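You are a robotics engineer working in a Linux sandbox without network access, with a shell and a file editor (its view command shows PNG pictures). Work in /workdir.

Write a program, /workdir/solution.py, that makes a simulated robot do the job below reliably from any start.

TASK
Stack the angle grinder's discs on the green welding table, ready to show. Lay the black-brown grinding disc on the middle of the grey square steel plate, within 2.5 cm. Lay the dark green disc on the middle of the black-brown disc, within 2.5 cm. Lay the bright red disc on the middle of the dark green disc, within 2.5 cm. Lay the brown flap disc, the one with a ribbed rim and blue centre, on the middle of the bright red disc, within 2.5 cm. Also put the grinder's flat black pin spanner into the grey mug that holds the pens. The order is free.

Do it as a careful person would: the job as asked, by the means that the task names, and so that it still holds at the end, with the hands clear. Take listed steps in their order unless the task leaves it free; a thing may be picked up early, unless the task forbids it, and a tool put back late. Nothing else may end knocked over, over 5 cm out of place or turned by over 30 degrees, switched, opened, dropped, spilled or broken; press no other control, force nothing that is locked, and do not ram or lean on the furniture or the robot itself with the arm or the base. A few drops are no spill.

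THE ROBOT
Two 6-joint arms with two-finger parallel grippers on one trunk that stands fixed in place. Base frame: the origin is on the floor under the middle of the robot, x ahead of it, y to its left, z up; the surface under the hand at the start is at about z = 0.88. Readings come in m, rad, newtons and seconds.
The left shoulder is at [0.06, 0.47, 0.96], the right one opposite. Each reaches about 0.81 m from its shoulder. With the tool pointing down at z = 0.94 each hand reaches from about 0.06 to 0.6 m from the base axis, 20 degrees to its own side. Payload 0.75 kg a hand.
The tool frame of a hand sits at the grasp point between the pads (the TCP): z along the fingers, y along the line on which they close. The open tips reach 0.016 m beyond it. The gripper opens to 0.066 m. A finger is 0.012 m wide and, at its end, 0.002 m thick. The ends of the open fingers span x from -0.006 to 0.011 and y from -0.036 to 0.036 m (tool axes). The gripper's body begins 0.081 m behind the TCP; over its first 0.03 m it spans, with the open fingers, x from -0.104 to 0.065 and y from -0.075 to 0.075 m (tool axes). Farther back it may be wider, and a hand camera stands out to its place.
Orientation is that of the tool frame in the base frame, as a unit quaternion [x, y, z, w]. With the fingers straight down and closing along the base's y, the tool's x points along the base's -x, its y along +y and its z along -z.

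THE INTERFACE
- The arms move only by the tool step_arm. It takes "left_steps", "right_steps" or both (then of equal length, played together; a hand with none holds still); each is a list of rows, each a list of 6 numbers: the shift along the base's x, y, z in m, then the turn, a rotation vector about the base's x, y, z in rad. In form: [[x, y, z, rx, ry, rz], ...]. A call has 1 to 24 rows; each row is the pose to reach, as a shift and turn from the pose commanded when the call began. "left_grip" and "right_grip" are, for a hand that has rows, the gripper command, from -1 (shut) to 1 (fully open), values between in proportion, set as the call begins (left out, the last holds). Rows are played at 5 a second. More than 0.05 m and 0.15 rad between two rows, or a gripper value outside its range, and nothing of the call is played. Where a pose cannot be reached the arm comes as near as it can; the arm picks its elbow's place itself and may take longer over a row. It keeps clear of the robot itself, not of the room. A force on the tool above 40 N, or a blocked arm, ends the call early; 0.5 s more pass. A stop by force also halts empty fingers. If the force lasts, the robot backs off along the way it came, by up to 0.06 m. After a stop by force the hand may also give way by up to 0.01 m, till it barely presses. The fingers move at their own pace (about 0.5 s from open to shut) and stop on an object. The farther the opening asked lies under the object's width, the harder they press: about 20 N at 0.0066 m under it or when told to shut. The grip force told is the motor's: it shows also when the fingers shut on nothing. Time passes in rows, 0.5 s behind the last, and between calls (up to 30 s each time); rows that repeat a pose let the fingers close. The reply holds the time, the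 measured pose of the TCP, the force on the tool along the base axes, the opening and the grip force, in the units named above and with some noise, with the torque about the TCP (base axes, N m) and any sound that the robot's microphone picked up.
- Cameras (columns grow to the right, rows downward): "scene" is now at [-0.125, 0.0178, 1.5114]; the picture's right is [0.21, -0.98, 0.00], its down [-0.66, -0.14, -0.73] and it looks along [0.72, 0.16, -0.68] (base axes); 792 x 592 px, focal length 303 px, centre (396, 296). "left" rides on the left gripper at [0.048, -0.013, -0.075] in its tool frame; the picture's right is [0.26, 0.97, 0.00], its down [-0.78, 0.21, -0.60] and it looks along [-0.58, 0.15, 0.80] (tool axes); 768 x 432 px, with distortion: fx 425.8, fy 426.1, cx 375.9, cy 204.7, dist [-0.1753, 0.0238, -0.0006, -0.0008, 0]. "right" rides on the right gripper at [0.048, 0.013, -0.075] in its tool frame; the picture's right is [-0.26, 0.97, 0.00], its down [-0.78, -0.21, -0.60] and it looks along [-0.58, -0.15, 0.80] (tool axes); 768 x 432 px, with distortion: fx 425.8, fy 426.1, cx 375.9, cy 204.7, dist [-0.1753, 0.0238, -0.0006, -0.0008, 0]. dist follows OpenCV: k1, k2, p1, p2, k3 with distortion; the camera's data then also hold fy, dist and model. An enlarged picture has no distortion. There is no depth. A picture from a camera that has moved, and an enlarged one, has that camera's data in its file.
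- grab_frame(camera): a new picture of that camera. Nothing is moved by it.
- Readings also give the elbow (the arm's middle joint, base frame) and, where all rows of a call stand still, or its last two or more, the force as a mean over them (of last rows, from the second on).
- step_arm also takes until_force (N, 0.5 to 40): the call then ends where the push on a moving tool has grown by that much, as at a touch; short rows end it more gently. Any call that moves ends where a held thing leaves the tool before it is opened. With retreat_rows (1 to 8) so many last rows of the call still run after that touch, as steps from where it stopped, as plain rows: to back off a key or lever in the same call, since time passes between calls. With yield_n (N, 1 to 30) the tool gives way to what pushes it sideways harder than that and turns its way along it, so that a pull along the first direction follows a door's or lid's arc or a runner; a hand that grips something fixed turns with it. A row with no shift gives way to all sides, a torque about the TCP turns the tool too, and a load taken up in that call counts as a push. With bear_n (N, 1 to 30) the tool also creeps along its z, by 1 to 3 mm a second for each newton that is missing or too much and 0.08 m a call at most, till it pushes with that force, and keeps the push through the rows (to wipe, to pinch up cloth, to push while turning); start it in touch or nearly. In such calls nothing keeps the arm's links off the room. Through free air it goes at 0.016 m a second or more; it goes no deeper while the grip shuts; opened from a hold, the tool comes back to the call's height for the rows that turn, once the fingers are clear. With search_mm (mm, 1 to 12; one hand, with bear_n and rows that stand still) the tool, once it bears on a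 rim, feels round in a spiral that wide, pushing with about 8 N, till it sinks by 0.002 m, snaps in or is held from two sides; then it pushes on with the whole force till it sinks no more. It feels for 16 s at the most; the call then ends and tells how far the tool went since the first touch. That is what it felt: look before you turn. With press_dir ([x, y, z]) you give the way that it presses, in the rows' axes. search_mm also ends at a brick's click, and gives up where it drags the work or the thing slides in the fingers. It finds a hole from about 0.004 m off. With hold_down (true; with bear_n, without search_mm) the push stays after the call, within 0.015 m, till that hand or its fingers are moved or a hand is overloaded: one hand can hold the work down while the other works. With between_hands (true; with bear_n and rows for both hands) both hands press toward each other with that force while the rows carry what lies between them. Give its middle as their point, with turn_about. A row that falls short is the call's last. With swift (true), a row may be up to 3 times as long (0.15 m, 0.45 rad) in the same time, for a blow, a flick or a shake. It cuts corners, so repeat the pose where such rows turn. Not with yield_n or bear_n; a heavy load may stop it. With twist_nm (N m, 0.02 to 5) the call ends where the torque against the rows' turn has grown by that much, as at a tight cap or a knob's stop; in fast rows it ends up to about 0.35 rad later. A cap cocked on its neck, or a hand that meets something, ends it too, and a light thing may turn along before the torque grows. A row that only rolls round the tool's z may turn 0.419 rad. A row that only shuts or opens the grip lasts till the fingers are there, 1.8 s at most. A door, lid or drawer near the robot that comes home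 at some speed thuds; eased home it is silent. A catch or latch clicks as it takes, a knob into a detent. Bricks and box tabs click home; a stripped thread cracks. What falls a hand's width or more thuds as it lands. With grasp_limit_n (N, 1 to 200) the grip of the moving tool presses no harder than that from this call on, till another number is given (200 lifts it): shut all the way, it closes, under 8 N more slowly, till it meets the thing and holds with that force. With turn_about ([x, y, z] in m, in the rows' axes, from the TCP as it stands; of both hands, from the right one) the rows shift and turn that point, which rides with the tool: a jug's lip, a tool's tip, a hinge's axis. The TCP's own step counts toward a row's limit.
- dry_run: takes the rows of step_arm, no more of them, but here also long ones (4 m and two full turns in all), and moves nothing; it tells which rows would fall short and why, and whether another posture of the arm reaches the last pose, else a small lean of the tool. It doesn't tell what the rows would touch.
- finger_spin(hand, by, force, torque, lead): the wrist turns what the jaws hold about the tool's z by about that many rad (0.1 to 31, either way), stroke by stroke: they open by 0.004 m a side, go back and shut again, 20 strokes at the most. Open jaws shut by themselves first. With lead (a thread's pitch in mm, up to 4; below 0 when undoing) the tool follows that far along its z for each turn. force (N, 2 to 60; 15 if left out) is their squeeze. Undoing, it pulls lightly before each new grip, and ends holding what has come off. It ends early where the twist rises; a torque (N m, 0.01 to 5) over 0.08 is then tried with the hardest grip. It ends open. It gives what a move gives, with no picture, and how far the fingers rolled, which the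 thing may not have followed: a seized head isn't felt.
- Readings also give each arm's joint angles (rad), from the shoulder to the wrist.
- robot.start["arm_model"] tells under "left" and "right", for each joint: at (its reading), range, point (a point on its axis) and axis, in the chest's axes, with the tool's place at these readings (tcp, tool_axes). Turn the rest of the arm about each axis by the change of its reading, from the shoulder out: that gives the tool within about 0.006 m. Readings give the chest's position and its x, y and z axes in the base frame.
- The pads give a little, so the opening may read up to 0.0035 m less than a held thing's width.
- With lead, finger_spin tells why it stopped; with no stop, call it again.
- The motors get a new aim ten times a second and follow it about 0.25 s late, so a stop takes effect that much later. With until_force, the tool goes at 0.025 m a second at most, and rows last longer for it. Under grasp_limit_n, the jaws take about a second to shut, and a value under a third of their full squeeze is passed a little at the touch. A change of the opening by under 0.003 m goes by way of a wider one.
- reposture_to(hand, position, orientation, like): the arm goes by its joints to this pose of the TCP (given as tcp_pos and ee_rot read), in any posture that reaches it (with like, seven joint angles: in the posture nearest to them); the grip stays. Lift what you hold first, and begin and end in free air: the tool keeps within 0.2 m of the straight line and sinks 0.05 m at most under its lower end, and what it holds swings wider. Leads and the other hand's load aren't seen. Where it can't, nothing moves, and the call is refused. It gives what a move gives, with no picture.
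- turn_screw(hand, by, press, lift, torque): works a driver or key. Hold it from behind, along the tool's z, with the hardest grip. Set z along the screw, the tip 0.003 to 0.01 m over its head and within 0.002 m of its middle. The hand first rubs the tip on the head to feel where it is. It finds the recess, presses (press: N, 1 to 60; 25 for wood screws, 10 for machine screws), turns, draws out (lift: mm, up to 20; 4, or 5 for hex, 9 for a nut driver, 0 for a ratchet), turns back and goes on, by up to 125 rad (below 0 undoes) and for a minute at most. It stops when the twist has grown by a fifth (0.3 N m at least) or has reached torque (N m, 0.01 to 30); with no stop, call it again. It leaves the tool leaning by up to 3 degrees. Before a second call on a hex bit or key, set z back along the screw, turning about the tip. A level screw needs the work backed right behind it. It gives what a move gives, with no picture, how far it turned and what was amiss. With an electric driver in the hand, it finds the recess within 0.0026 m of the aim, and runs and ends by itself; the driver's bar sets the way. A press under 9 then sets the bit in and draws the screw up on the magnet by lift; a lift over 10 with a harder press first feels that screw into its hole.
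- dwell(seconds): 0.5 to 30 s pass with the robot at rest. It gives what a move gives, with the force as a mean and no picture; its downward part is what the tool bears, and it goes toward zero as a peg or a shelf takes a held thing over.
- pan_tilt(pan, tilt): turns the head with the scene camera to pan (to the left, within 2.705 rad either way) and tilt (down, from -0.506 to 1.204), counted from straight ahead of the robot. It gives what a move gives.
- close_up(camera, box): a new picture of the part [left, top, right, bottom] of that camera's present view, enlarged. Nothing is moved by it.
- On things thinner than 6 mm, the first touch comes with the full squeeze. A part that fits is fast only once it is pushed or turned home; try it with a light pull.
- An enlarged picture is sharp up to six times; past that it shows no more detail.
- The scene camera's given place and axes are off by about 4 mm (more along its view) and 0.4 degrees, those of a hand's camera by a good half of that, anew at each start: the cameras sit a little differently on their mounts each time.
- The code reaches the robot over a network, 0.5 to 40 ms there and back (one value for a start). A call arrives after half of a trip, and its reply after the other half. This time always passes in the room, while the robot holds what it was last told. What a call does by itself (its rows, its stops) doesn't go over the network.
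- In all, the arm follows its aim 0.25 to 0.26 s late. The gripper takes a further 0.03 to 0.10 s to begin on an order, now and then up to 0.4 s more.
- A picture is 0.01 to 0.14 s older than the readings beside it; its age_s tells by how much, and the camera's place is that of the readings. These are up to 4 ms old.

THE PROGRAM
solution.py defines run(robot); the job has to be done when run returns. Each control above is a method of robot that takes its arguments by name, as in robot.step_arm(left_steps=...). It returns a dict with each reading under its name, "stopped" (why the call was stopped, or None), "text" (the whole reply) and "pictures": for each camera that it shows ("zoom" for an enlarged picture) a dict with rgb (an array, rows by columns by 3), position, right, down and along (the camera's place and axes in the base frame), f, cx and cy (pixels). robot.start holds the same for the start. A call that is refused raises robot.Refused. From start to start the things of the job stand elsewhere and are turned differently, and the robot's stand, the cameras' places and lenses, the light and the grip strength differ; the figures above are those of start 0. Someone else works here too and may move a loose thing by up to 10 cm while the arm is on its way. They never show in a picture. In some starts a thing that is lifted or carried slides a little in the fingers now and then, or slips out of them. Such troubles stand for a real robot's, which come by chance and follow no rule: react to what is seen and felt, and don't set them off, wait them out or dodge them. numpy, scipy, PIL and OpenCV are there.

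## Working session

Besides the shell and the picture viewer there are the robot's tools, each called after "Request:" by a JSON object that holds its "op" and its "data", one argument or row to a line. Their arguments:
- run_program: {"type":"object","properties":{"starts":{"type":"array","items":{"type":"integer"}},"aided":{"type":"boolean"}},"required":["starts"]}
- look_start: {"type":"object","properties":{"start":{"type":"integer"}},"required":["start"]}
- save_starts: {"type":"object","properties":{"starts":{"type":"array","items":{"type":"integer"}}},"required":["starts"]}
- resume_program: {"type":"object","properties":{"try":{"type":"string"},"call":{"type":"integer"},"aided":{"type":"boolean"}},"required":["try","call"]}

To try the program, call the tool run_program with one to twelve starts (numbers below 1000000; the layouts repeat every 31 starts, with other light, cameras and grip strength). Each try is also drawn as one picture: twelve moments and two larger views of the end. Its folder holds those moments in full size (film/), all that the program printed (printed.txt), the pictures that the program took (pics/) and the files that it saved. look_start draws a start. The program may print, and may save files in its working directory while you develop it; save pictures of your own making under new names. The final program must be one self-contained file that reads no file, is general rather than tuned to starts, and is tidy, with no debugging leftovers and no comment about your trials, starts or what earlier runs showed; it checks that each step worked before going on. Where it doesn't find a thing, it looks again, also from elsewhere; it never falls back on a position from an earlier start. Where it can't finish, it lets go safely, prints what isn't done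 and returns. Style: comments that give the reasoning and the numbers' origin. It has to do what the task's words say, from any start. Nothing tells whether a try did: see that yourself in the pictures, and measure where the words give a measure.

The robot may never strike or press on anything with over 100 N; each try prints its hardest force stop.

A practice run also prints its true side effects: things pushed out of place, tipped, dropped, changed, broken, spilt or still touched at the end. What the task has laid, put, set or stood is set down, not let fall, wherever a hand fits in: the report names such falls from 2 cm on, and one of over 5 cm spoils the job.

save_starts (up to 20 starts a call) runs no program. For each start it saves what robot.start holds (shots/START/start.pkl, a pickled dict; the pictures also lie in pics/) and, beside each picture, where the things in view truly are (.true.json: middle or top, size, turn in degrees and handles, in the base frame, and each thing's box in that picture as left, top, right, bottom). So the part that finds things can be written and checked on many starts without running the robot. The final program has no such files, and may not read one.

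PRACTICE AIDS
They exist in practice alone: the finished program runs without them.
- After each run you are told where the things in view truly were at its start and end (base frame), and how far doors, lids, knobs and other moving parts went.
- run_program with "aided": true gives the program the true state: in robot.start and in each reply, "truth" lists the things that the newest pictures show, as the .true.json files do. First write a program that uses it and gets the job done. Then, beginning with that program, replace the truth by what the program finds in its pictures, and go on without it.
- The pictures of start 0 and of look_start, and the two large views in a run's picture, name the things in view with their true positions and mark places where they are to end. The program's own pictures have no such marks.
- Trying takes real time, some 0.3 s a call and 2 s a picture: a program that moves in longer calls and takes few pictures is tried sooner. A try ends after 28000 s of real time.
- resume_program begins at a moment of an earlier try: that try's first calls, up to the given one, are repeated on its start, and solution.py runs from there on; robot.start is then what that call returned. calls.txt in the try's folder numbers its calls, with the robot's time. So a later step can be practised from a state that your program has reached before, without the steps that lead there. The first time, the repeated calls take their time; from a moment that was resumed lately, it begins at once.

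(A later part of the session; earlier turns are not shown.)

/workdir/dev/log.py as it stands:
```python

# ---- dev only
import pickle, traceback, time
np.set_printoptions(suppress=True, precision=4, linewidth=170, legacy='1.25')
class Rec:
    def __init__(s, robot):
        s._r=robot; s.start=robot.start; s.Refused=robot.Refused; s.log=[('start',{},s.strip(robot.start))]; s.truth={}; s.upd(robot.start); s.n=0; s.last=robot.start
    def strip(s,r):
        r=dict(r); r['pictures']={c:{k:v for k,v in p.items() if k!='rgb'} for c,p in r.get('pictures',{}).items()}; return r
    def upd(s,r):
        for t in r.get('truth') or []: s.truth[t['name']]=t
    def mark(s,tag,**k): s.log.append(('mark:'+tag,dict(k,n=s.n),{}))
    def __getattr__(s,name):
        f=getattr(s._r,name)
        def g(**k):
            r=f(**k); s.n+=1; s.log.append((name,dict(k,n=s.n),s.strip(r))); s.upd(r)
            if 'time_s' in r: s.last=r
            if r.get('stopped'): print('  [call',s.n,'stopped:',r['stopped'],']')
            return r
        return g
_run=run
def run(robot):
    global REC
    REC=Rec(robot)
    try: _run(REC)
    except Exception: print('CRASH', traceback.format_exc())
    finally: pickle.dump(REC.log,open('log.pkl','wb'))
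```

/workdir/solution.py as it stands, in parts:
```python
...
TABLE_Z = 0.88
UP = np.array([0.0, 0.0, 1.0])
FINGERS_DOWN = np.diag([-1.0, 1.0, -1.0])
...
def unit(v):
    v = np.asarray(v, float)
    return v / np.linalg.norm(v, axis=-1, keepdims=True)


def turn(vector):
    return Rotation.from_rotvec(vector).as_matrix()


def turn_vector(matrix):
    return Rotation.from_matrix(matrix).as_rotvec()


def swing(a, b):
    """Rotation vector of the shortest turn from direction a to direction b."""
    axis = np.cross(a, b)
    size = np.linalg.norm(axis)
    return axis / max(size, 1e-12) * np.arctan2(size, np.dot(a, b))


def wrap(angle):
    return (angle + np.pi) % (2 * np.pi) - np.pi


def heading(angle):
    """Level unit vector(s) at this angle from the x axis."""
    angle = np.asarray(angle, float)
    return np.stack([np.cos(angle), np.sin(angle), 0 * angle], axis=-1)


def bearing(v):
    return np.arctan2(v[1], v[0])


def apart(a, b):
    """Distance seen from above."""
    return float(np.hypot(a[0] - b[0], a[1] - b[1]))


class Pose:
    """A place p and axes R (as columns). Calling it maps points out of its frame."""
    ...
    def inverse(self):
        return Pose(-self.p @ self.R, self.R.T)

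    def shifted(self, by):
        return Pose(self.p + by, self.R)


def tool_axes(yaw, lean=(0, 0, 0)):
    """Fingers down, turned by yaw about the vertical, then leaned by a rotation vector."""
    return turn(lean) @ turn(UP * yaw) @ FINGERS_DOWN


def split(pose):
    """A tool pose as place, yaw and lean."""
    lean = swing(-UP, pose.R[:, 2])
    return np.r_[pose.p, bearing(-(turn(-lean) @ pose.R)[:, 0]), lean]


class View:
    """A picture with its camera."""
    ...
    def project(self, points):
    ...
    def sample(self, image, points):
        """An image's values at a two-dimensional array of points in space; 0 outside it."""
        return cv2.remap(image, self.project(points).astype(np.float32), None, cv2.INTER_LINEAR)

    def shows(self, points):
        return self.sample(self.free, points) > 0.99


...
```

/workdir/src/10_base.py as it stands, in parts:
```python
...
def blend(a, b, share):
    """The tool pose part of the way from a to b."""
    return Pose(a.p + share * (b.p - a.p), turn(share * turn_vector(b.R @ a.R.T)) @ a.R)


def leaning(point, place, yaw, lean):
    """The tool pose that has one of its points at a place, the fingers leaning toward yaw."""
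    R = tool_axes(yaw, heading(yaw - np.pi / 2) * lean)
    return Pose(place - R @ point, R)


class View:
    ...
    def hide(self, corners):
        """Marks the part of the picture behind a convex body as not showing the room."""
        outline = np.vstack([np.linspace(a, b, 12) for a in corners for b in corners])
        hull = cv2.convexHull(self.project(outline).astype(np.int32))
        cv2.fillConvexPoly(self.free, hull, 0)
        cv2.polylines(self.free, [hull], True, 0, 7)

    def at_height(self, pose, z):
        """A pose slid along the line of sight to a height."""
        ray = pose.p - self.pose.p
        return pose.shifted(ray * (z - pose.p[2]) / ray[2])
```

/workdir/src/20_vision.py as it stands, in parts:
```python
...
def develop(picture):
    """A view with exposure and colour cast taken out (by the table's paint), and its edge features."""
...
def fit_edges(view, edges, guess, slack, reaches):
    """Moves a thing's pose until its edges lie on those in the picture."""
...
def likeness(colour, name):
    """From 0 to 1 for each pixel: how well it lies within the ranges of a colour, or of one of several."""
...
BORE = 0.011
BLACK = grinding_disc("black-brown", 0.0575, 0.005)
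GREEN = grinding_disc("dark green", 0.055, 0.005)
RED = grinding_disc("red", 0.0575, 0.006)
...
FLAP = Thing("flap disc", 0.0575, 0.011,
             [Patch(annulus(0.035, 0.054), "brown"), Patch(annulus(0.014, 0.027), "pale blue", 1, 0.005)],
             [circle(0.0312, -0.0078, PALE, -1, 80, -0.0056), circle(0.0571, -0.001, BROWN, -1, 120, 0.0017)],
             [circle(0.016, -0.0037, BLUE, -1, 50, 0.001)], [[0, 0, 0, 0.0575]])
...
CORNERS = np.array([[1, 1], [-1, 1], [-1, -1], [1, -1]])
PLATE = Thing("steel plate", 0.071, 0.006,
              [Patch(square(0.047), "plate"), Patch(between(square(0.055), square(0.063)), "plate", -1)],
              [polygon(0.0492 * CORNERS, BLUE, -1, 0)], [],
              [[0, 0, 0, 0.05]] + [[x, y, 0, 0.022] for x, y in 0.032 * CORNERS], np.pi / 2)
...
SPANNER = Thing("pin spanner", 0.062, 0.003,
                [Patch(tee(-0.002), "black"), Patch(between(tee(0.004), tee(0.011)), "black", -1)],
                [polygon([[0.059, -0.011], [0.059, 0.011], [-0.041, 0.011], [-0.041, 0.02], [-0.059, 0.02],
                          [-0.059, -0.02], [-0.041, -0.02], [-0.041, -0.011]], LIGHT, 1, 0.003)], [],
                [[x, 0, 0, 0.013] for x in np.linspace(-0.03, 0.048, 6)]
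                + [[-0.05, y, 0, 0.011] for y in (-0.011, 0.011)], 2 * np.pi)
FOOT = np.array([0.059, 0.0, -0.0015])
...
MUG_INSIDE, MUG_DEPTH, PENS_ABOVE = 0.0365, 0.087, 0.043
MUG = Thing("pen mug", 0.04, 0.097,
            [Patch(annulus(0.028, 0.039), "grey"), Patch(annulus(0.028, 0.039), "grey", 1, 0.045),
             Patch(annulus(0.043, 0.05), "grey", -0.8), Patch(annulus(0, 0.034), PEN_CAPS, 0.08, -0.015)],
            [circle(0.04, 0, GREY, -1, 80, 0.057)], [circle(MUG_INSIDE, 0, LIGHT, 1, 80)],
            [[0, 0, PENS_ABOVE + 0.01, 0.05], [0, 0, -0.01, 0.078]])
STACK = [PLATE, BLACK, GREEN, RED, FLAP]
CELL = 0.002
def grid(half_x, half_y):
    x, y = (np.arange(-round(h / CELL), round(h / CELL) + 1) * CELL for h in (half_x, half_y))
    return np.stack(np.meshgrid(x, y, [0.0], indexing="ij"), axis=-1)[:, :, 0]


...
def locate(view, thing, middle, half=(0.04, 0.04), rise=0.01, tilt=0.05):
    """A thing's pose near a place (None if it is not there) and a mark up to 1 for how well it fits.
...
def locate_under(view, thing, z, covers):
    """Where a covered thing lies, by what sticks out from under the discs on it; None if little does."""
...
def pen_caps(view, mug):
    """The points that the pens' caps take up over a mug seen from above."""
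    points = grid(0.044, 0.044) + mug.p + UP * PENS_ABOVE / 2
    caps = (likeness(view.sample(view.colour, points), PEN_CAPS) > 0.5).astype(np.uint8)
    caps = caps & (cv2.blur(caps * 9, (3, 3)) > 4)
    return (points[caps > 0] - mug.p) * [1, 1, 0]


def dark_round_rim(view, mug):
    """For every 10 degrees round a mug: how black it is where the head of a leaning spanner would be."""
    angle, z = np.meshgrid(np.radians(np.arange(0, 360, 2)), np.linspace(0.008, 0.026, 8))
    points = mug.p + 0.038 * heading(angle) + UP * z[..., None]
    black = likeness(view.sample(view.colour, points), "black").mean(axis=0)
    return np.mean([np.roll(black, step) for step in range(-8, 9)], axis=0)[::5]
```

View /tmp/m.png

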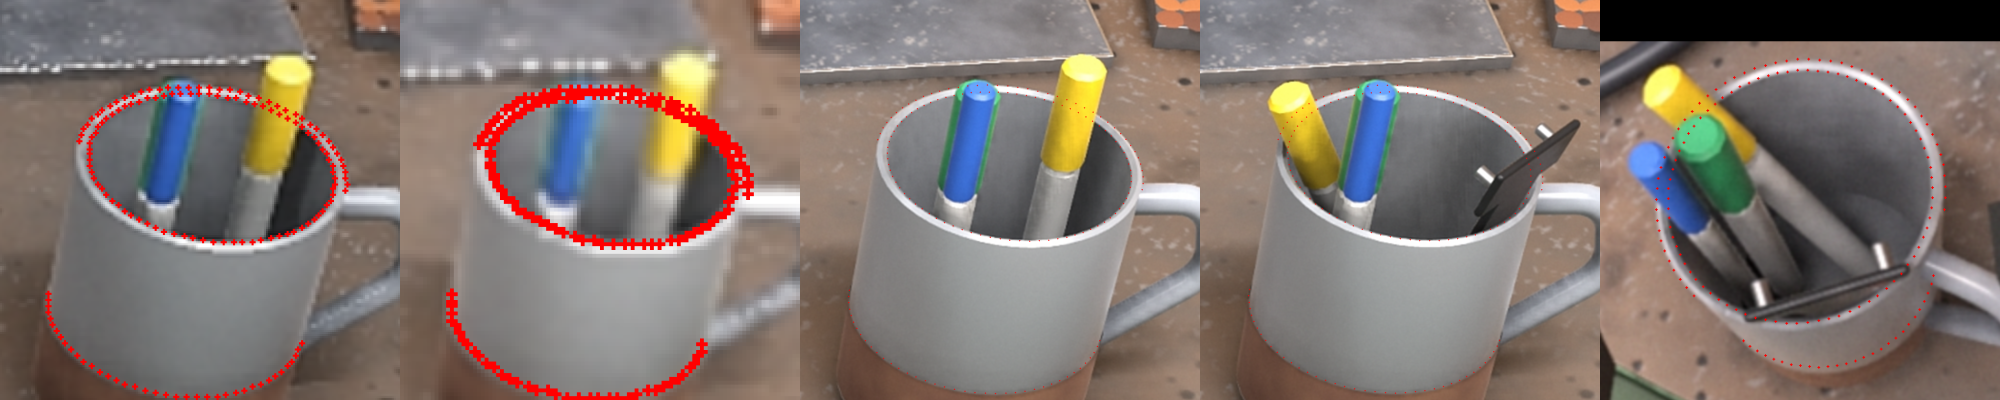

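```bash
cd /workdir && python3 - <<'E'
s=open('src/20_vision.py').read()
a=s.index('def dark_round_rim')
s=s[:a]+'''def rim_hidden(view, mug):
    """What length of a mug's bright rim is hidden by something black, seen from above."""
    points = mug(0.038 * heading(np.radians([np.arange(360)])))
    light = view.sample(view.colour, points).max(axis=-1)[view.shows(points)]
    return np.radians(np.sum(light < 0.6 * np.median(light))) * 0.038
'''
open('src/20_vision.py','w').write(s)
E
cat > src/30_arm.py <<'E'


# ---------------------------------------------------------------- the arms

# The hand in the tool frame, as fitted to its outline in the pictures. Finger points are those of
# the +y finger, with y counted from its tip. The outline runs down the front edge, across the tip
# and up the back edge.
TOE = np.array([0.0087, 0.0, 0.016])    # the corner of the tips that is lowest when the hand leans
HEEL = np.array([-0.0016, 0.0, 0.016])  # the other corner, which then points ahead
FINGER_OUTLINE = np.array([[0.0125, 0.015, -0.009], TOE, HEEL, [-0.0161, 0.004, -0.024]])
FINGER_BODY = np.array([TOE, HEEL, [0.017, 0.033, -0.039], [-0.031, 0.008, -0.064], [-0.01, 0.05, -0.07],
                        [0.025, 0.04, -0.06], [0.025, 0.005, -0.04]])
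# Balls (x, y, z, radius) round a finger, and round the bracket, camera, rail and wrist.
FINGER_BALLS = np.array([[0.0035, 0.002, 0.011, 0.006], [0.0, 0.007, -0.008, 0.013], [-0.004, 0.016, -0.035, 0.023]])
HAND_BALLS = np.array([[-0.085, 0, -0.09, 0.038], [0.052, 0, -0.085, 0.02], [-0.015, 0.075, -0.1, 0.035],
                       [-0.015, -0.075, -0.1, 0.035], [-0.01, 0, -0.1, 0.04], [0, 0, -0.15, 0.04],
                       [0, 0, -0.2, 0.045]])
WRIST = np.array([0.0, 0.0, -0.2])
MAX_OPENING = 0.066
# Measured: a moving joint stops FRICTION short of its command (rad); at the shoulder this grows
# with the arm's weight (per N m), and the weight also pulls shoulder and elbow down by SAG.
FRICTION = np.array([0.0025, 0.006, 0.0065, 0.002, 0.004, 0.003])
FRICTION_PER_NM = np.array([0, 0.0013, 0, 0, 0, 0])
SAG_PER_NM = np.array([0, 0.0024, 0.0014, 0, 0, 0])
JOINTS = [0, 1, 3, 4, 5, 6]             # the third of the seven joints told never moves


class Trouble(Exception):
    """A step did not work out; the caller may look again and retry."""


def fingers(points, opening):
    """Points or balls of one finger, for each of the two at this opening."""
    one = np.array(points)
    one[:, 1] += opening / 2
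    other = one.copy()
    other[:, 1] *= -1
    return one, other


def clearance(pose, opening, posts, load=()):
    """The least gap between a hand (and the balls round its load) and upright posts."""
    balls = np.vstack([HAND_BALLS, *fingers(FINGER_BALLS, opening), *load])
    offset = pose(balls[:, :3])[:, None] - posts[:, :3]
    beside = np.maximum(np.hypot(offset[..., 0], offset[..., 1]) - posts[:, 3], 0)
    return np.min(np.hypot(beside, np.maximum(offset[..., 2], 0)) - balls[:, 3:], initial=1.0)


def play(commands, opening=None):
    """Plays equally long lists of commanded poses, one list for each arm that moves."""
    robot = next(iter(commands)).robot
    for first in range(0, max(map(len, commands.values())), 24):
        order = {}
        for arm, poses in commands.items():
            order[arm.side + "_steps"] = [np.r_[c.p - arm.command.p, turn_vector(c.R @ arm.command.R.T)].tolist()
                                          for c in poses[first:first + 24]]
            if opening is not None:
                order[arm.side + "_grip"] = float(np.clip(2 * opening / MAX_OPENING - 1, -1, 1))
        reply = robot.step_arm(**order)
        for arm, poses in commands.items():
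            arm.note(reply)
            arm.command = poses[first:first + 24][-1]
            if reply["stopped"]:    # the robot now takes the measured pose for the commanded one
                arm.command, arm.aim, arm.push = arm.chain(arm.q)[0], arm.q, np.zeros(6)
        if reply["stopped"]:
            raise Trouble("a move was stopped: " + reply["stopped"])


def move_together(goals, rows):
    """Moves several hands in step, on from their last aims, so that a press between them lasts."""
    play({arm: arm.commands(arm.plan(goal, q=arm.aim, rows=rows), arm.aim) for arm, goal in goals.items()})


class Arm:
    def __init__(self, robot, side):
        self.robot, self.side = robot, side
        start = robot.start
        model = start["arm_model"][side]
        chest = Pose(start["chest position"])
        self.zero = np.array(model["at"])[JOINTS]
        self.limits = np.array(model["range"])[JOINTS]
        self.points = chest(np.array(model["point"])[JOINTS])
        self.axes = unit(np.array(model["axis"])[JOINTS])
        self.home = Pose(chest(model["tcp"]), Rotation.from_matrix(np.array(model["tool_axes"]).T).as_matrix())
        self.shoulder = self.points[1]
        # Here the hand hides none of the table from the scene camera.
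        self.parked = Pose([0.28, 0.53 * np.sign(self.shoulder[1]), 1.12], FINGERS_DOWN)
        self.told_mount = self.home.inverse() * View(start["pictures"][side]).pose
        self.mount, self.mount_shifts = self.told_mount, []
        self.errors = np.zeros(12)      # see true_tool and true_camera
        self.sightings = []
        self.trim = np.zeros(6)         # shift and turn added to commands, learnt from where moves end
        self.push = np.zeros(6)         # the way each joint is being pushed through its friction
        self.command = Pose(self.command_for(self.zero).p, FINGERS_DOWN)
        self.q = self.aim = self.zero
        self.note(start)

    def chain(self, q):
        """The tool's pose at these joint angles, and each joint's axis and a point on it."""
        link, axes, points = Pose(np.zeros(3)), [], []
        for axis, point, angle in zip(self.axes, self.points, q - self.zero):
            axes.append(link.R @ axis)
            points.append(link(point))
            R = cv2.Rodrigues(axis * angle)[0]
            link = link * Pose(point - R @ point, R)
        return link * self.home, np.array(axes), np.array(points)

    def solve(self, goal, q, damping=1e-3, rounds=15):
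        """Joint angles near q for a tool pose, and how far they miss it (m, 1 rad = 0.2 m)."""
        weight = np.array([1, 1, 1, 0.2, 0.2, 0.2])
        for _ in range(rounds):
            tool, axes, points = self.chain(q)
            miss = np.r_[goal.p - tool.p, turn_vector(goal.R @ tool.R.T)] * weight
            if np.linalg.norm(miss) < 2e-5:
                break
            J = np.vstack([np.cross(axes, tool.p - points).T, axes.T]) * weight[:, None]
            step = np.linalg.solve(J.T @ J + damping ** 2 * np.eye(6), J.T @ miss)
            q = q + step * min(1, 0.5 / abs(step).max())
        return q, np.linalg.norm(miss)

    def note(self, reply):
        told = Pose(reply[self.side + "_tcp_pos"], Rotation.from_quat(reply[self.side + "_ee_rot"]).as_matrix())
        self.q = self.solve(told, np.array(reply[self.side + "_joint angles"])[JOINTS], 0.05, 2)[0]
        self.opening = reply[self.side + "_width"]
        self.force = np.array(reply[self.side + "_contact_force"])  # DEV

    def true_tool(self, q, errors):
        """The readings are off by a fixed angle in each joint and a shift of the whole arm."""
        return self.chain(q + errors[:6])[0].shifted(errors[6:9])

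    def true_camera(self, q, errors):
        return self.true_tool(q, errors) * Pose(self.mount.p, turn(errors[9:]) @ self.mount.R)

    @property
    def tool(self):
        return self.true_tool(self.q, self.errors)

    def calibrate(self, seen, known, turned):
        """Refits the errors to one more thing that lies flat: as the hand sees it, and where it is."""
        self.sightings.append((self.q, seen, known, turned))
        # The errors' usual sizes, after the robot's description: degrees in the wrist, less elsewhere.
        spread = np.array([0.02, 0.015, 0.02, 0.05, 0.04, 0.05] + [0.008] * 3 + [0.005] * 3)

        def costs(x):
            misses = []
            for q, seen, known, turned in self.sightings:
                pose = self.true_camera(q, x * spread) * seen
                misses += [(pose.p - known.p) / [0.002, 0.002, 0.001], pose.R[:2, 2] / 0.007,
                           [turned * turn_vector(pose.R @ known.R.T)[2] / 0.015]]
            m = np.concatenate(misses)
            return np.r_[np.sign(m) * 2 * np.sqrt(np.log1p(m * m / 4)), x]   # outliers count little

        self.errors = least_squares(costs, self.errors / spread, method="lm", ftol=1e-3).x * spread

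    def strain(self, pose):
        """How awkward a pose is for the arm, 0 if not at all.

        Shoulder and wrist are 0.606 m apart at most. Near that, the joints' friction alone reads
        as almost the 40 N that stop a move (20 N at 0.52 m, 30 N at 0.57 m).
        """
        reach = np.linalg.norm(pose(WRIST) - self.shoulder)
        if reach > 0.595 or apart(pose(WRIST), self.shoulder) < 0.1:
            return np.inf
        return (max(reach - 0.5, 0.27 - reach, 0) / 0.035) ** 2

    def cost(self, pose, opening, posts):
        """The strain of a pose, with more for a twisted wrist and for gaps under 12 mm to the posts."""
        twist = wrap(bearing(-pose.R[:, 0]) - bearing(pose(WRIST) - self.shoulder))
        strain = self.strain(pose) if abs(twist) < 2.5 else np.inf
        gap = clearance(pose, opening, posts) if strain < np.inf else 0
        return strain + (twist / 1.5) ** 2 + (max(0.012 - gap, 0) / 0.005) ** 2 if gap > -0.003 else np.inf

    def plan(self, goal, pace=0.03, q=None, rows=None):
        """Joint waypoints of a straight move, from where the arm is or from q; pace is in m a row."""
        first = self.q if q is None else q
        begin = split(self.true_tool(first, self.errors))
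        change = split(goal) - begin
        short = wrap(change[3])
        for yaw in (short, short - 2 * np.pi * np.sign(short)):     # the wrist may have to go the long way
            change[3] = yaw
            count = rows or int(max(np.linalg.norm(change[:3]) / pace, np.linalg.norm(change[3:]) / 0.115)) + 1
            path, q = [], first
            for s in np.linspace(begin, begin + change, count + 1)[1:]:
                q, miss = self.solve(Pose(s[:3] - self.errors[6:9], tool_axes(s[3], s[4:])), q + self.errors[:6])
                q = q - self.errors[:6]
                if miss > 0.002 or np.any(q < self.limits[:, 0]) or np.any(q > self.limits[:, 1]):
                    break
                path.append(q)
            else:
                return path
        raise Trouble("the %s hand cannot reach there" % self.side)

    def command_for(self, q):
        """The pose to command so that the soft joints end at q."""
        tool, axes, points = self.chain(q)
        torque = np.zeros(6)
        for kg, place, n in ((0.8, points[2], 2), (0.55, points[4], 3), (0.9, tool([0, 0, -0.11]), 6)):
            torque[:n] -= 9.81 * kg * np.cross(axes[:n], place - points[:n])[:, 2]
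        pose = self.chain(q - SAG_PER_NM * torque + self.push * (FRICTION + FRICTION_PER_NM * abs(torque)))[0]
        return Pose(pose.p + self.trim[:3], turn(self.trim[3:]) @ pose.R)

    def commands(self, path, before):
        """Poses to command along joint waypoints, each joint beyond its aim by its friction."""
        commands = []
        for q in path:
            moving = abs(q - before) > 0.0012
            self.push = np.where(moving, np.sign(q - before), self.push * 0.7)
            before = np.where(moving, q, before)
            commands.append(self.command_for(q))
        self.aim = path[-1]
        return commands + commands[-1:]

    def move(self, *goals, pace=0.03, within=None, opening=None, free=True):
        """Goes through the goals in turn. A free move ends out of touch, so its miss trims the next."""
        for _ in range(3):
            path = [self.q]
            for goal in goals:
                path += self.plan(goal, pace, path[-1])
            play({self: self.commands(path[1:], self.q)}, opening)
            goals, miss = [goal], np.r_[goal.p - self.tool.p, turn_vector(goal.R @ self.tool.R.T)]
            if free:
                self.trim += 0.6 * np.clip(miss, -0.02, 0.02) * min(1, 0.006 / np.linalg.norm(miss[:3]))
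            if within is None or np.linalg.norm(miss[:3]) < within:
                return

    def lower(self, goal, beyond):
        """Sinks to the goal, and up to so far beyond, till it bears; gives its height over the goal then.

        Friction spoils the force readings, but a hand that bears stays behind its aim.
        """
        height = self.tool.p[2] - goal.p[2]
        aim = 0.001
        while aim > -beyond - 0.004:
            self.move(goal.shifted(UP * aim), pace=0.004, free=False)
            height, before = self.tool.p[2] - goal.p[2], height
            dbg("   lower", round(aim * 1e3, 1), round(height * 1e3, 1), self.force)  # DEV
            if height - aim > 0.0065 or (height - aim > 0.003 and before - height < 0.0008):
                break
            aim -= 0.002
        self.move(goal.shifted(UP * (height - 0.0003)), free=False)     # ease off
        return height

    def grip(self, opening):
        play({self: [self.command] * 3}, opening)

    def withdraw(self, by=0.06):
        """Lifts the fingers out of a bore, then draws them back along their length."""
        raised = self.tool.shifted(UP * 0.014)
        self.move(raised, pace=0.005, free=False)
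        self.move(raised.shifted(-by * raised.R[:, 2]), pace=0.02)

    def look(self, load=None):
        """The hand camera's view. The fingers hide part of it, and so does a load with these corners."""
        view = develop(self.robot.grab_frame(camera=self.side)["pictures"][self.side])
        self.q = self.solve(view.pose * self.told_mount.inverse(), self.q, 0.05, 2)[0]
        if len(self.mount_shifts) < 5 and self.opening > 0.064:
            self.find_mount(view)
        view.pose = self.mount
        for corners in fingers(FINGER_BODY, self.opening) + (() if load is None else (load,)):
            view.hide(corners)
        view.pose = self.true_camera(self.q, self.errors)
        REC.mark("look", side=self.side, pose=(view.pose.p, view.pose.R), mount=(self.mount.p, self.mount.R), free=np.packbits(view.free > 0.5))  # DEV
        return view

    def find_mount(self, view):
        """Finds where the camera sits on the hand from the dark outline of the fingers."""
        image = np.log(cv2.GaussianBlur(view.rgb, (0, 0), 1).max(axis=2) + 10)
        points, along = [], []
        for sign, corners in zip((1, -1), fingers(FINGER_OUTLINE, self.opening)):
            for a, b in zip(corners, corners[1:]):
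                points.append(np.linspace(a, b, 16)[2:-2])
                along.append(np.tile(unit(b - a) * sign, (12, 1)))
        points, along = np.vstack(points), np.vstack(along)

        def pixels(shift, p=points):
            view.pose = self.told_mount.shifted(shift)
            return view.project(p)

        shift = np.zeros(3)
        outward = unit(pixels(shift, points + 1e-4 * along) - pixels(shift))[:, ::-1] * [-1, 1]
        for reach in (36, 20, 10, 5):
            steps = np.arange(-reach, reach, 0.25)
            lines = pixels(shift)[:, None] + steps[:, None] * outward[:, None]
            values = cv2.remap(image, lines.astype(np.float32), None, cv2.INTER_LINEAR)
            rise = values[:, 8:] - values[:, :-8]
            edge = lines[np.arange(len(lines)), rise.argmax(axis=1) + 4]
            seen = rise.max(axis=1) > 0.12
            if seen.sum() < 20:
                return
            fit = least_squares(lambda s: np.sum((pixels(s) - edge) * outward, axis=1)[seen], shift,
                                loss="cauchy", f_scale=reach / 8, x_scale=1e-3)
            shift = fit.x
        dbg("   mount", self.side, (shift * 1e3).round(1), np.sum(abs(fit.fun) < 1.5))  # DEV
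        if np.sum(abs(fit.fun) < 1.5) > 0.6 * len(points):
            self.mount_shifts.append(shift)
            self.mount = self.told_mount.shifted(np.median(self.mount_shifts, axis=0))
E
cat > src/40_table.py <<'E'


# ---------------------------------------------------------------- what lies where

THINGS = STACK + [SPANNER, MUG]
# The part of the table that the hands reach: its middle, and half its depth and width.
WORK_MIDDLE, WORK_HALF = np.array([0.43, 0.0, TABLE_Z]), np.array([0.27, 0.62])


class Table:
    """The things' places, kept up with the scene camera."""

    def __init__(self, robot):
        self.robot = robot
        self.places = {}        # of all things, as last seen
        self.seen = set()       # those that the last survey showed
        self.covered = set()    # those that lie under the next one of the stack
        self.bare = None        # the cells of the work area that show bare table
        self.face(0.0, 0.85)

    def face(self, pan, tilt):
        self.robot.pan_tilt(pan=pan, tilt=tilt)
        self.scene = View(self.robot.grab_frame(camera="scene")["pictures"]["scene"])

    def close_up(self, middle, half, height):
        """An enlarged scene picture of a box that stands on a level rectangle."""
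        pixels = self.scene.project(middle + np.array([[*(half * c), z] for c in CORNERS for z in (0, height)]))
        box = np.clip(np.r_[pixels.min(axis=0), pixels.max(axis=0)], 0, np.tile(self.scene.rgb.shape[1::-1], 2))
        return develop(self.robot.close_up(camera="scene", box=box.astype(int).tolist())["pictures"]["zoom"])

    def zoom_on(self, thing, place):
        """A thing's pose and mark from a close-up of the place where it should be."""
        view = self.close_up(place.p - UP * thing.height, np.array([0.1, 0.1]), thing.height + 0.03)
        return locate(view, thing, place.p, tilt=0.001 if thing in (MUG, SPANNER) else 0.03)

    def survey(self, things):
        """Looks for these things in each half of the work area."""
        half = WORK_HALF * [1, 0.55]
        cells = grid(*WORK_HALF) + WORK_MIDDLE
        found, marks = {}, Counter()
        self.bare = np.zeros(cells.shape[:2], bool)
        for side in (-1, 1):
            middle = WORK_MIDDLE + [0, side * (WORK_HALF - half)[1], 0]
            view = self.close_up(middle + [0.02, 0, 0], half, 0.02)
            self.bare |= likeness(view.sample(view.colour, cells), "table") > 0.3
            for thing in things:
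                pose, mark = locate(view, thing, middle + UP * thing.height, half, 0.01, 0.01)
                if mark > marks[thing]:
                    found[thing], marks[thing] = pose, mark
        dbg("survey", {t.name[:5]: round(m, 2) for t, m in marks.items()})  # DEV
        self.update(found)

    def update(self, found):
        """Takes in what was found, and works out where the things are that the stack hides."""
        known = dict(self.places)
        self.seen, covered = set(found), set()
        for thing, pose in found.items():
            # One camera tells a thing's direction far better than its distance, so it is put at
            # the height of the table, or of the pile that it hides.
            pile = []
            for under in STACK[:STACK.index(thing)][::-1] if thing in STACK else []:
                if under in found or under not in known:
                    break
                pile.append(under)
            pose = self.scene.at_height(pose, TABLE_Z + sum(each.height for each in [thing] + pile))
            if pile and pile[0] not in self.covered and apart(pose.p, known[pile[0]].p) > 0.075:
                pose, pile = self.scene.at_height(pose, TABLE_Z + thing.height), []
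            self.places[thing] = Pose(pose.p, turn(UP * bearing(pose.R[:, 0])))
            if pile:
                self.look_under(thing, pile)
                covered.update(pile)
        self.covered = covered
        dbg_places(self)  # DEV

    def look_under(self, top, pile):
        """Finds each layer by what sticks out. If nothing does, it can't be far from the layer on it."""
        covers = [(top, self.places[top])]
        view = self.close_up(np.r_[self.places[top].p[:2], TABLE_Z], np.array([0.15, 0.15]), 0.02)
        for thing in pile:
            cover, place = covers[-1]
            beneath = place.shifted(-UP * cover.height)
            pose = locate_under(view, thing, beneath.p[2], covers)
            dbg("   under", thing.name, view.q, pose and pose.p)  # DEV
            if pose is None:
                pose = self.places[thing]
                pose = pose if apart(pose.p, beneath.p) < 0.02 else Pose(beneath.p, pose.R)
            self.places[thing] = pose
            covers.append((thing, pose))

    def posts(self, things=THINGS, without=()):
        """Upright cylinders round the things: x, y, z of the top and radius, one a row."""
        return np.reshape([[*self.places[thing](post[:3]), post[3]] for thing in things
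                           if thing in self.places and thing not in without for post in thing.posts], (-1, 4))

    def highest(self, thing, way):
        """The top of the highest flat thing that this one passes over along these points."""
        posts = self.posts(without=(thing, MUG))
        gaps = np.linalg.norm(np.array(way)[:, None, :2] - posts[:, :2], axis=-1).min(axis=0) - posts[:, 3]
        return posts[gaps < thing.radius + 0.03, 2].max(initial=TABLE_Z)

    def room(self, thing):
        """A function that tells how far bare table extends round points, were this thing taken away."""
        cells = grid(*WORK_HALF) + WORK_MIDDLE
        bare = self.bare.copy()
        for *centre, radius in self.posts([thing]):
            behind = self.scene.at_height(Pose(centre), TABLE_Z).p
            for middle in (centre, behind):
                bare |= np.linalg.norm((cells - middle)[..., :2], axis=-1) < radius + 0.01
        bare = cv2.morphologyEx(bare.astype(np.uint8), cv2.MORPH_CLOSE, np.ones((7, 7)))    # rust spots
        for *centre, radius in self.posts(without=[thing]):
            bare[np.linalg.norm((cells - centre)[..., :2], axis=-1) < radius] = 0
        room = CELL * cv2.distanceTransform(np.pad(bare, 1), cv2.DIST_L2, 5)

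        def at(points):
            index = np.clip(np.round((points - cells[0, 0])[..., :2] / CELL) + 1, 0, np.array(room.shape) - 1)
            return room[tuple(np.moveaxis(index.astype(int), -1, 0))]

        return at

    def free_spots(self, thing, near):
        """Places where a thing could lie clear of all else and of the table's edge, the nearest first."""
        spots = grid(*WORK_HALF)[::10, ::10].reshape(-1, 3) + WORK_MIDDLE + UP * thing.height
        spots = spots[self.room(thing)(spots) > thing.radius + 0.012]
        return sorted(spots, key=lambda spot: apart(spot, near))
E
cat > src/50_job.py <<'E'


# ---------------------------------------------------------------- the job

CENTRED, ALLOWED = 0.015, 0.023     # a disc farther off than the first is laid again; the task allows 0.025
MIDDLE = np.array([0.3, 0.0, TABLE_Z])      # both hands reach here with ease
TRIES = 9                           # for each thing

# A pinch: the tool's poses in the thing's frame that all hold it alike, and the width between the fingers.
Pinch = namedtuple("Pinch", "poses width")
Carry = namedtuple("Carry", "cost arm pick lay width")


def pinches(thing):
    """The ways to hold a thing in one hand, the finger tips level with its underside.

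    A grinding disc is wider than the hand opens, so one finger goes into its bore and the other
    outside its rim. Its weight then hangs on the line between them and does not turn it.
    """
    for lean in (0.2, 0.38, 0.52):
        for side in (-1, 1):
            if thing is SPANNER:
                yaws, middles, width = [np.pi * (side > 0)], [np.array([-0.005, 0, 0])], 0.022
            else:
                yaws = np.radians(np.arange(0, 360, 15))
                middles, width = heading(yaws + side * np.pi / 2) * (thing.radius + BORE) / 2, thing.radius - BORE
            yield Pinch([leaning(TOE, middle - 0.005 * np.cos(lean) * heading(yaw) - UP * thing.height, yaw, lean)
                         for yaw, middle in zip(yaws, middles)], width)


def cradle(centre, yaw, lean, gap=0.0):
    """The pose in which the open finger tips stand at the flap disc's rim, level with its underside."""
    back = np.sqrt(FLAP.radius ** 2 - (MAX_OPENING / 2) ** 2) + (TOE - HEEL)[0] * np.cos(lean) + gap
    return leaning(TOE, centre - UP * FLAP.height - back * heading(yaw), yaw, lean)


def hanging(foot, azimuth, tilt=0.0):
    """The spanner's pose foot down, its upper face to the hand, its head tilted that way too."""
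    out = heading(azimuth)
    R = turn(np.cross(out, UP) * tilt) @ np.column_stack([-UP, np.cross(out, UP), -out])
    return Pose(foot - R @ FOOT, R)


class Job:
    def __init__(self, robot):
        self.robot = robot
        self.arms = [Arm(robot, "left"), Arm(robot, "right")]
        self.table = Table(robot)
        self.handled = []           # the discs moved so far; of two that overlap, the later lies on top
        self.tries = Counter()
        self.spanner_in = False
        self.put_back = None        # while something is held: how to set it down safely

    # ------------------------------------------------------------ moving and looking

    def route(self, arm, begin, goal, load=()):
        """Poses that lead to the goal and keep clear of the mug, the one tall thing in reach."""
        posts = self.table.posts([MUG])
        least = min(0.005, *(clearance(pose, arm.opening, posts, load) - 0.001 for pose in (begin, goal)))
        for detour in ([0, 0, 0], [-0.05, 0, 0], [-0.1, 0, 0], [-0.15, 0, 0], [-0.05, 0, 0.08], [-0.1, 0, 0.15]):
            way = [blend(begin, goal, share).shifted(detour) for share in (0.25, 0.75) if any(detour)] + [goal]
            try:
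                path = [arm.plan(begin)[-1]]
                for pose in way:
                    path += arm.plan(pose, q=path[-1])
            except Trouble:
                continue
            if all(clearance(arm.true_tool(q, arm.errors), arm.opening, posts, load) >= least for q in path):
                return way
        raise Trouble("the %s hand has no clear way" % arm.side)

    def travel(self, arm, goal, **options):
        arm.move(*self.route(arm, arm.tool, goal), **options)

    def park(self):
        for arm in self.arms:
            if np.linalg.norm(arm.tool.p - arm.parked.p) > 0.03:
                if arm.tool.p[2] < TABLE_Z + 0.06:
                    arm.withdraw()
                self.travel(arm, arm.parked, pace=0.036, opening=MAX_OPENING)

    def viewpoint(self, arm, point, twist=0.0):
        """The cost of the best pose that has a point between the open fingers' tips in the picture, and that pose."""
        ahead, posts, options = bearing(point - arm.shoulder), self.table.posts(), []
        for lean in (0.0, 0.2, 0.38, 0.55):     # a steep view measures best, a leaning hand reaches farther
            for turned in (0.0, 0.4, -0.4, 0.8, -0.8, 1.4, -1.4):
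                pose = leaning([-0.025, 0, 0.088], point, ahead + turned, lean)
                options.append((arm.cost(pose, MAX_OPENING, posts) + 2 * lean + 2 * abs(turned - twist), pose))
        return min(options, key=lambda option: option[0])

    def sight(self, arm, thing, learn=True):
        """Where the hand's camera finds a thing. If it lies as the scene camera saw it, that calibrates the arm."""
        known, view = self.table.places[thing], arm.look()
        pose, _ = locate(view, thing, known.p, tilt=0.02 if thing is SPANNER else 0.05)
        dbg_sight(arm, thing, view, pose, known)  # DEV
        if pose is None or apart(pose.p, known.p) > 0.03:
            raise Trouble("the %s is not where it was" % thing.name)
        tilted = swing(pose.R[:, 2], UP)
        rough = len(arm.sightings) < 3
        if not rough and np.linalg.norm(tilted) > 0.05:
            return pose
        if rough or (learn and apart(pose.p, known.p) < 0.01 and abs(pose.p[2] - known.p[2]) < 0.004):
            seen = view.pose.inverse() * pose
            arm.calibrate(seen, known, thing is SPANNER)
            pose = arm.true_camera(arm.q, arm.errors) * seen
        return Pose(pose.p, turn(swing(pose.R[:, 2], UP)) @ pose.R)

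    def inspect(self, arm, thing, twist=0.0):
        self.travel(arm, self.viewpoint(arm, self.table.places[thing].p, twist)[1], opening=MAX_OPENING)
        return self.sight(arm, thing)

    def calibrate(self, arm):
        """Shows the hand the three nearest flat things, with the wrist turned a different way for each."""
        things = sorted(self.table.seen & set(STACK), key=lambda t: apart(self.table.places[t].p, arm.shoulder))
        things = [t for t in things if self.viewpoint(arm, self.table.places[t].p)[0] < 6]
        for thing, twist in list(zip(things * 3, (0.8, -0.4, 0.4)))[len(arm.sightings):]:
            self.inspect(arm, thing, -twist * np.sign(arm.shoulder[1]))

    def search(self, thing):
        """Looks for a thing that the survey missed: closer with the scene camera, then with each hand."""
        spots = [np.array([x, y, TABLE_Z + thing.height]) for y in np.linspace(-0.45, 0.45, 6) for x in (0.3, 0.48)]
        if thing in self.table.places:
            spots.sort(key=lambda spot: apart(spot, self.table.places[thing].p))
        for by_hand in (False, True):
            for spot in spots:
                if by_hand:
                    arm = min(self.arms, key=lambda arm: apart(arm.shoulder, spot))
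                    self.travel(arm, leaning([-0.09, 0, 0.23], spot, bearing(spot - arm.shoulder), 0.1))
                    view = arm.look()
                    self.park()
                else:
                    view = self.table.close_up(spot, np.array([0.2, 0.17]), 0.02)
                pose, mark = locate(view, thing, spot, (0.17, 0.12), 0.015, 0.1)
                dbg("  search", thing.name, by_hand, spot, view.q)  # DEV
                if mark > (0.5 if thing is SPANNER else 0.25):
                    self.table.places[thing] = pose
                    return
        self.tries[thing] += TRIES // 2
        raise Trouble("the %s is nowhere to be seen" % thing.name)

    def place_of(self, thing):
        if thing not in self.table.seen | self.table.covered:
            self.search(thing)
        return self.table.places[thing]

    # ------------------------------------------------------------ carrying with one hand

    def plan_carry(self, thing, place, goal, arms):
        """The easiest way for one of these arms to take a thing from a place to a goal."""
        posts, best = self.table.posts(without=[thing]), Carry(np.inf, None, None, None, None)
        # A little chance in the choice keeps a retry from repeating what has failed.
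        chance = np.random.default_rng(self.tries[thing])
        spread = 0.7 * (self.tries[thing] > 2)
        for arm in arms:
            for pinch in pinches(thing):
                ends = []
                for end in (place, goal):
                    beside = posts[posts[:, 2] > end.p[2] - thing.height + 0.002]
                    costs = [arm.cost(end * pose, pinch.width + 0.016, beside) + spread * chance.random()
                             for pose in pinch.poses]
                    ends += [min(costs), pinch.poses[np.argmin(costs)]]
                if ends[0] + ends[2] < best.cost:
                    best = Carry(ends[0] + ends[2], arm, ends[1], ends[3], pinch.width)
        return best

    def pick(self, arm, thing, pinch, width):
        """Pinches a thing and leaves the hand down; gives the thing's pose."""
        place = self.inspect(arm, thing)
        self.travel(arm, (place * pinch).shifted(UP * 0.045), opening=width + 0.016)
        arm.move((place * pinch).shifted(UP * 0.02), pace=0.01, within=0.002)
        closer = self.sight(arm, thing, learn=False)
        if apart(closer.p, place.p) > 0.012:
            raise Trouble("the %s has moved" % thing.name)
        grasp = closer * pinch
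        arm.move(grasp.shifted(UP * (thing.height + 0.004)), pace=0.005, within=0.0015)
        height = arm.lower(grasp, 0.003)
        dbg("  touch", thing.name, "lean %.2f" % np.linalg.norm(split(grasp)[4:]), round(height * 1e3, 1))  # DEV
        if height > max(thing.height - 0.001, 0.0045):
            raise Trouble("a finger came down on top of the " + thing.name)
        self.put_back = lambda: self.release(arm, 0.04)
        arm.grip(0)
        self.check_hold(arm, thing, width)
        return closer

    def check_hold(self, arm, thing, width):
        dbg("  hold", thing.name, arm.opening, arm.force)  # DEV
        if abs(arm.opening - width) > 0.005:
            raise Trouble("the %s is not between the fingers" % thing.name)

    def release(self, arm, beyond, goal=None):
        """Sets a pinched thing down at a goal, or right under the hand, and lets it go."""
        if arm.opening > 0.01:
            arm.lower(goal or arm.tool, beyond)
        self.put_back = None
        arm.grip(arm.opening + 0.011)       # half the bore: the inner finger stays clear of its far side
        arm.withdraw()

    def carry(self, thing, goal, plan):
        if plan.arm is None:
            raise Trouble("no hand can take the %s there" % thing.name)
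        arm = plan.arm
        dbg(" carry", thing.name, arm.side, "cost %.1f" % plan.cost, goal.p)  # DEV
        place = self.pick(arm, thing, plan.pick, plan.width)
        self.handled.append(thing)
        # Carried low, a thing that slips has not far to fall.
        level = self.table.highest(thing, np.linspace(place.p, goal.p, 20)) + thing.height + 0.015
        lifted = arm.tool.shifted(UP * max(level - place.p[2], 0.015))
        arm.move(lifted, pace=0.008, free=False)
        self.check_hold(arm, thing, plan.width)
        above = (goal * plan.lay).shifted(UP * (level - goal.p[2]))
        way = self.route(arm, lifted, above, [np.r_[plan.pick.inverse().p, thing.radius]])
        arm.move(*way, pace=0.025, within=0.003)
        self.check_hold(arm, thing, plan.width)
        self.release(arm, goal.p[2] - TABLE_Z, goal * plan.lay)

    def move_disc(self, disc, goal):
        """Carries a grinding disc to its goal, or to where the other hand takes over, if that is easier."""
        place = self.table.places[disc]
        direct = self.plan_carry(disc, place, goal, self.arms)
        if direct.cost > 3.5:
            giver, taker = sorted(self.arms, key=lambda arm: -apart(arm.shoulder, goal.p))
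            for spot in self.table.free_spots(disc, MIDDLE)[:60:4]:
                first = self.plan_carry(disc, place, Pose(spot), [giver])
                if first.cost + self.plan_carry(disc, Pose(spot), goal, [taker]).cost < direct.cost - 1:
                    return self.carry(disc, Pose(spot), first)
        self.carry(disc, goal, direct)

    # ------------------------------------------------------------ the flap disc, with both hands

    def cradles(self, stance, gap=0.0):
        """Both hands' poses for a stance: the disc's place, the left hand's yaw and each hand's lean."""
        return {arm: cradle(stance[:3], stance[3] + np.pi * i, stance[4 + i], gap) for i, arm in enumerate(self.arms)}

    def plan_stance(self, centre):
        """The cost of the easiest stance with the flap disc at a place, and that stance."""
        posts = self.table.posts(without=[FLAP])
        posts = posts[posts[:, 2] > centre[2] - FLAP.height + 0.002]
        options = []
        # The leans add up to 1.2 rad at least, which keeps the hands' brackets 4 cm apart.
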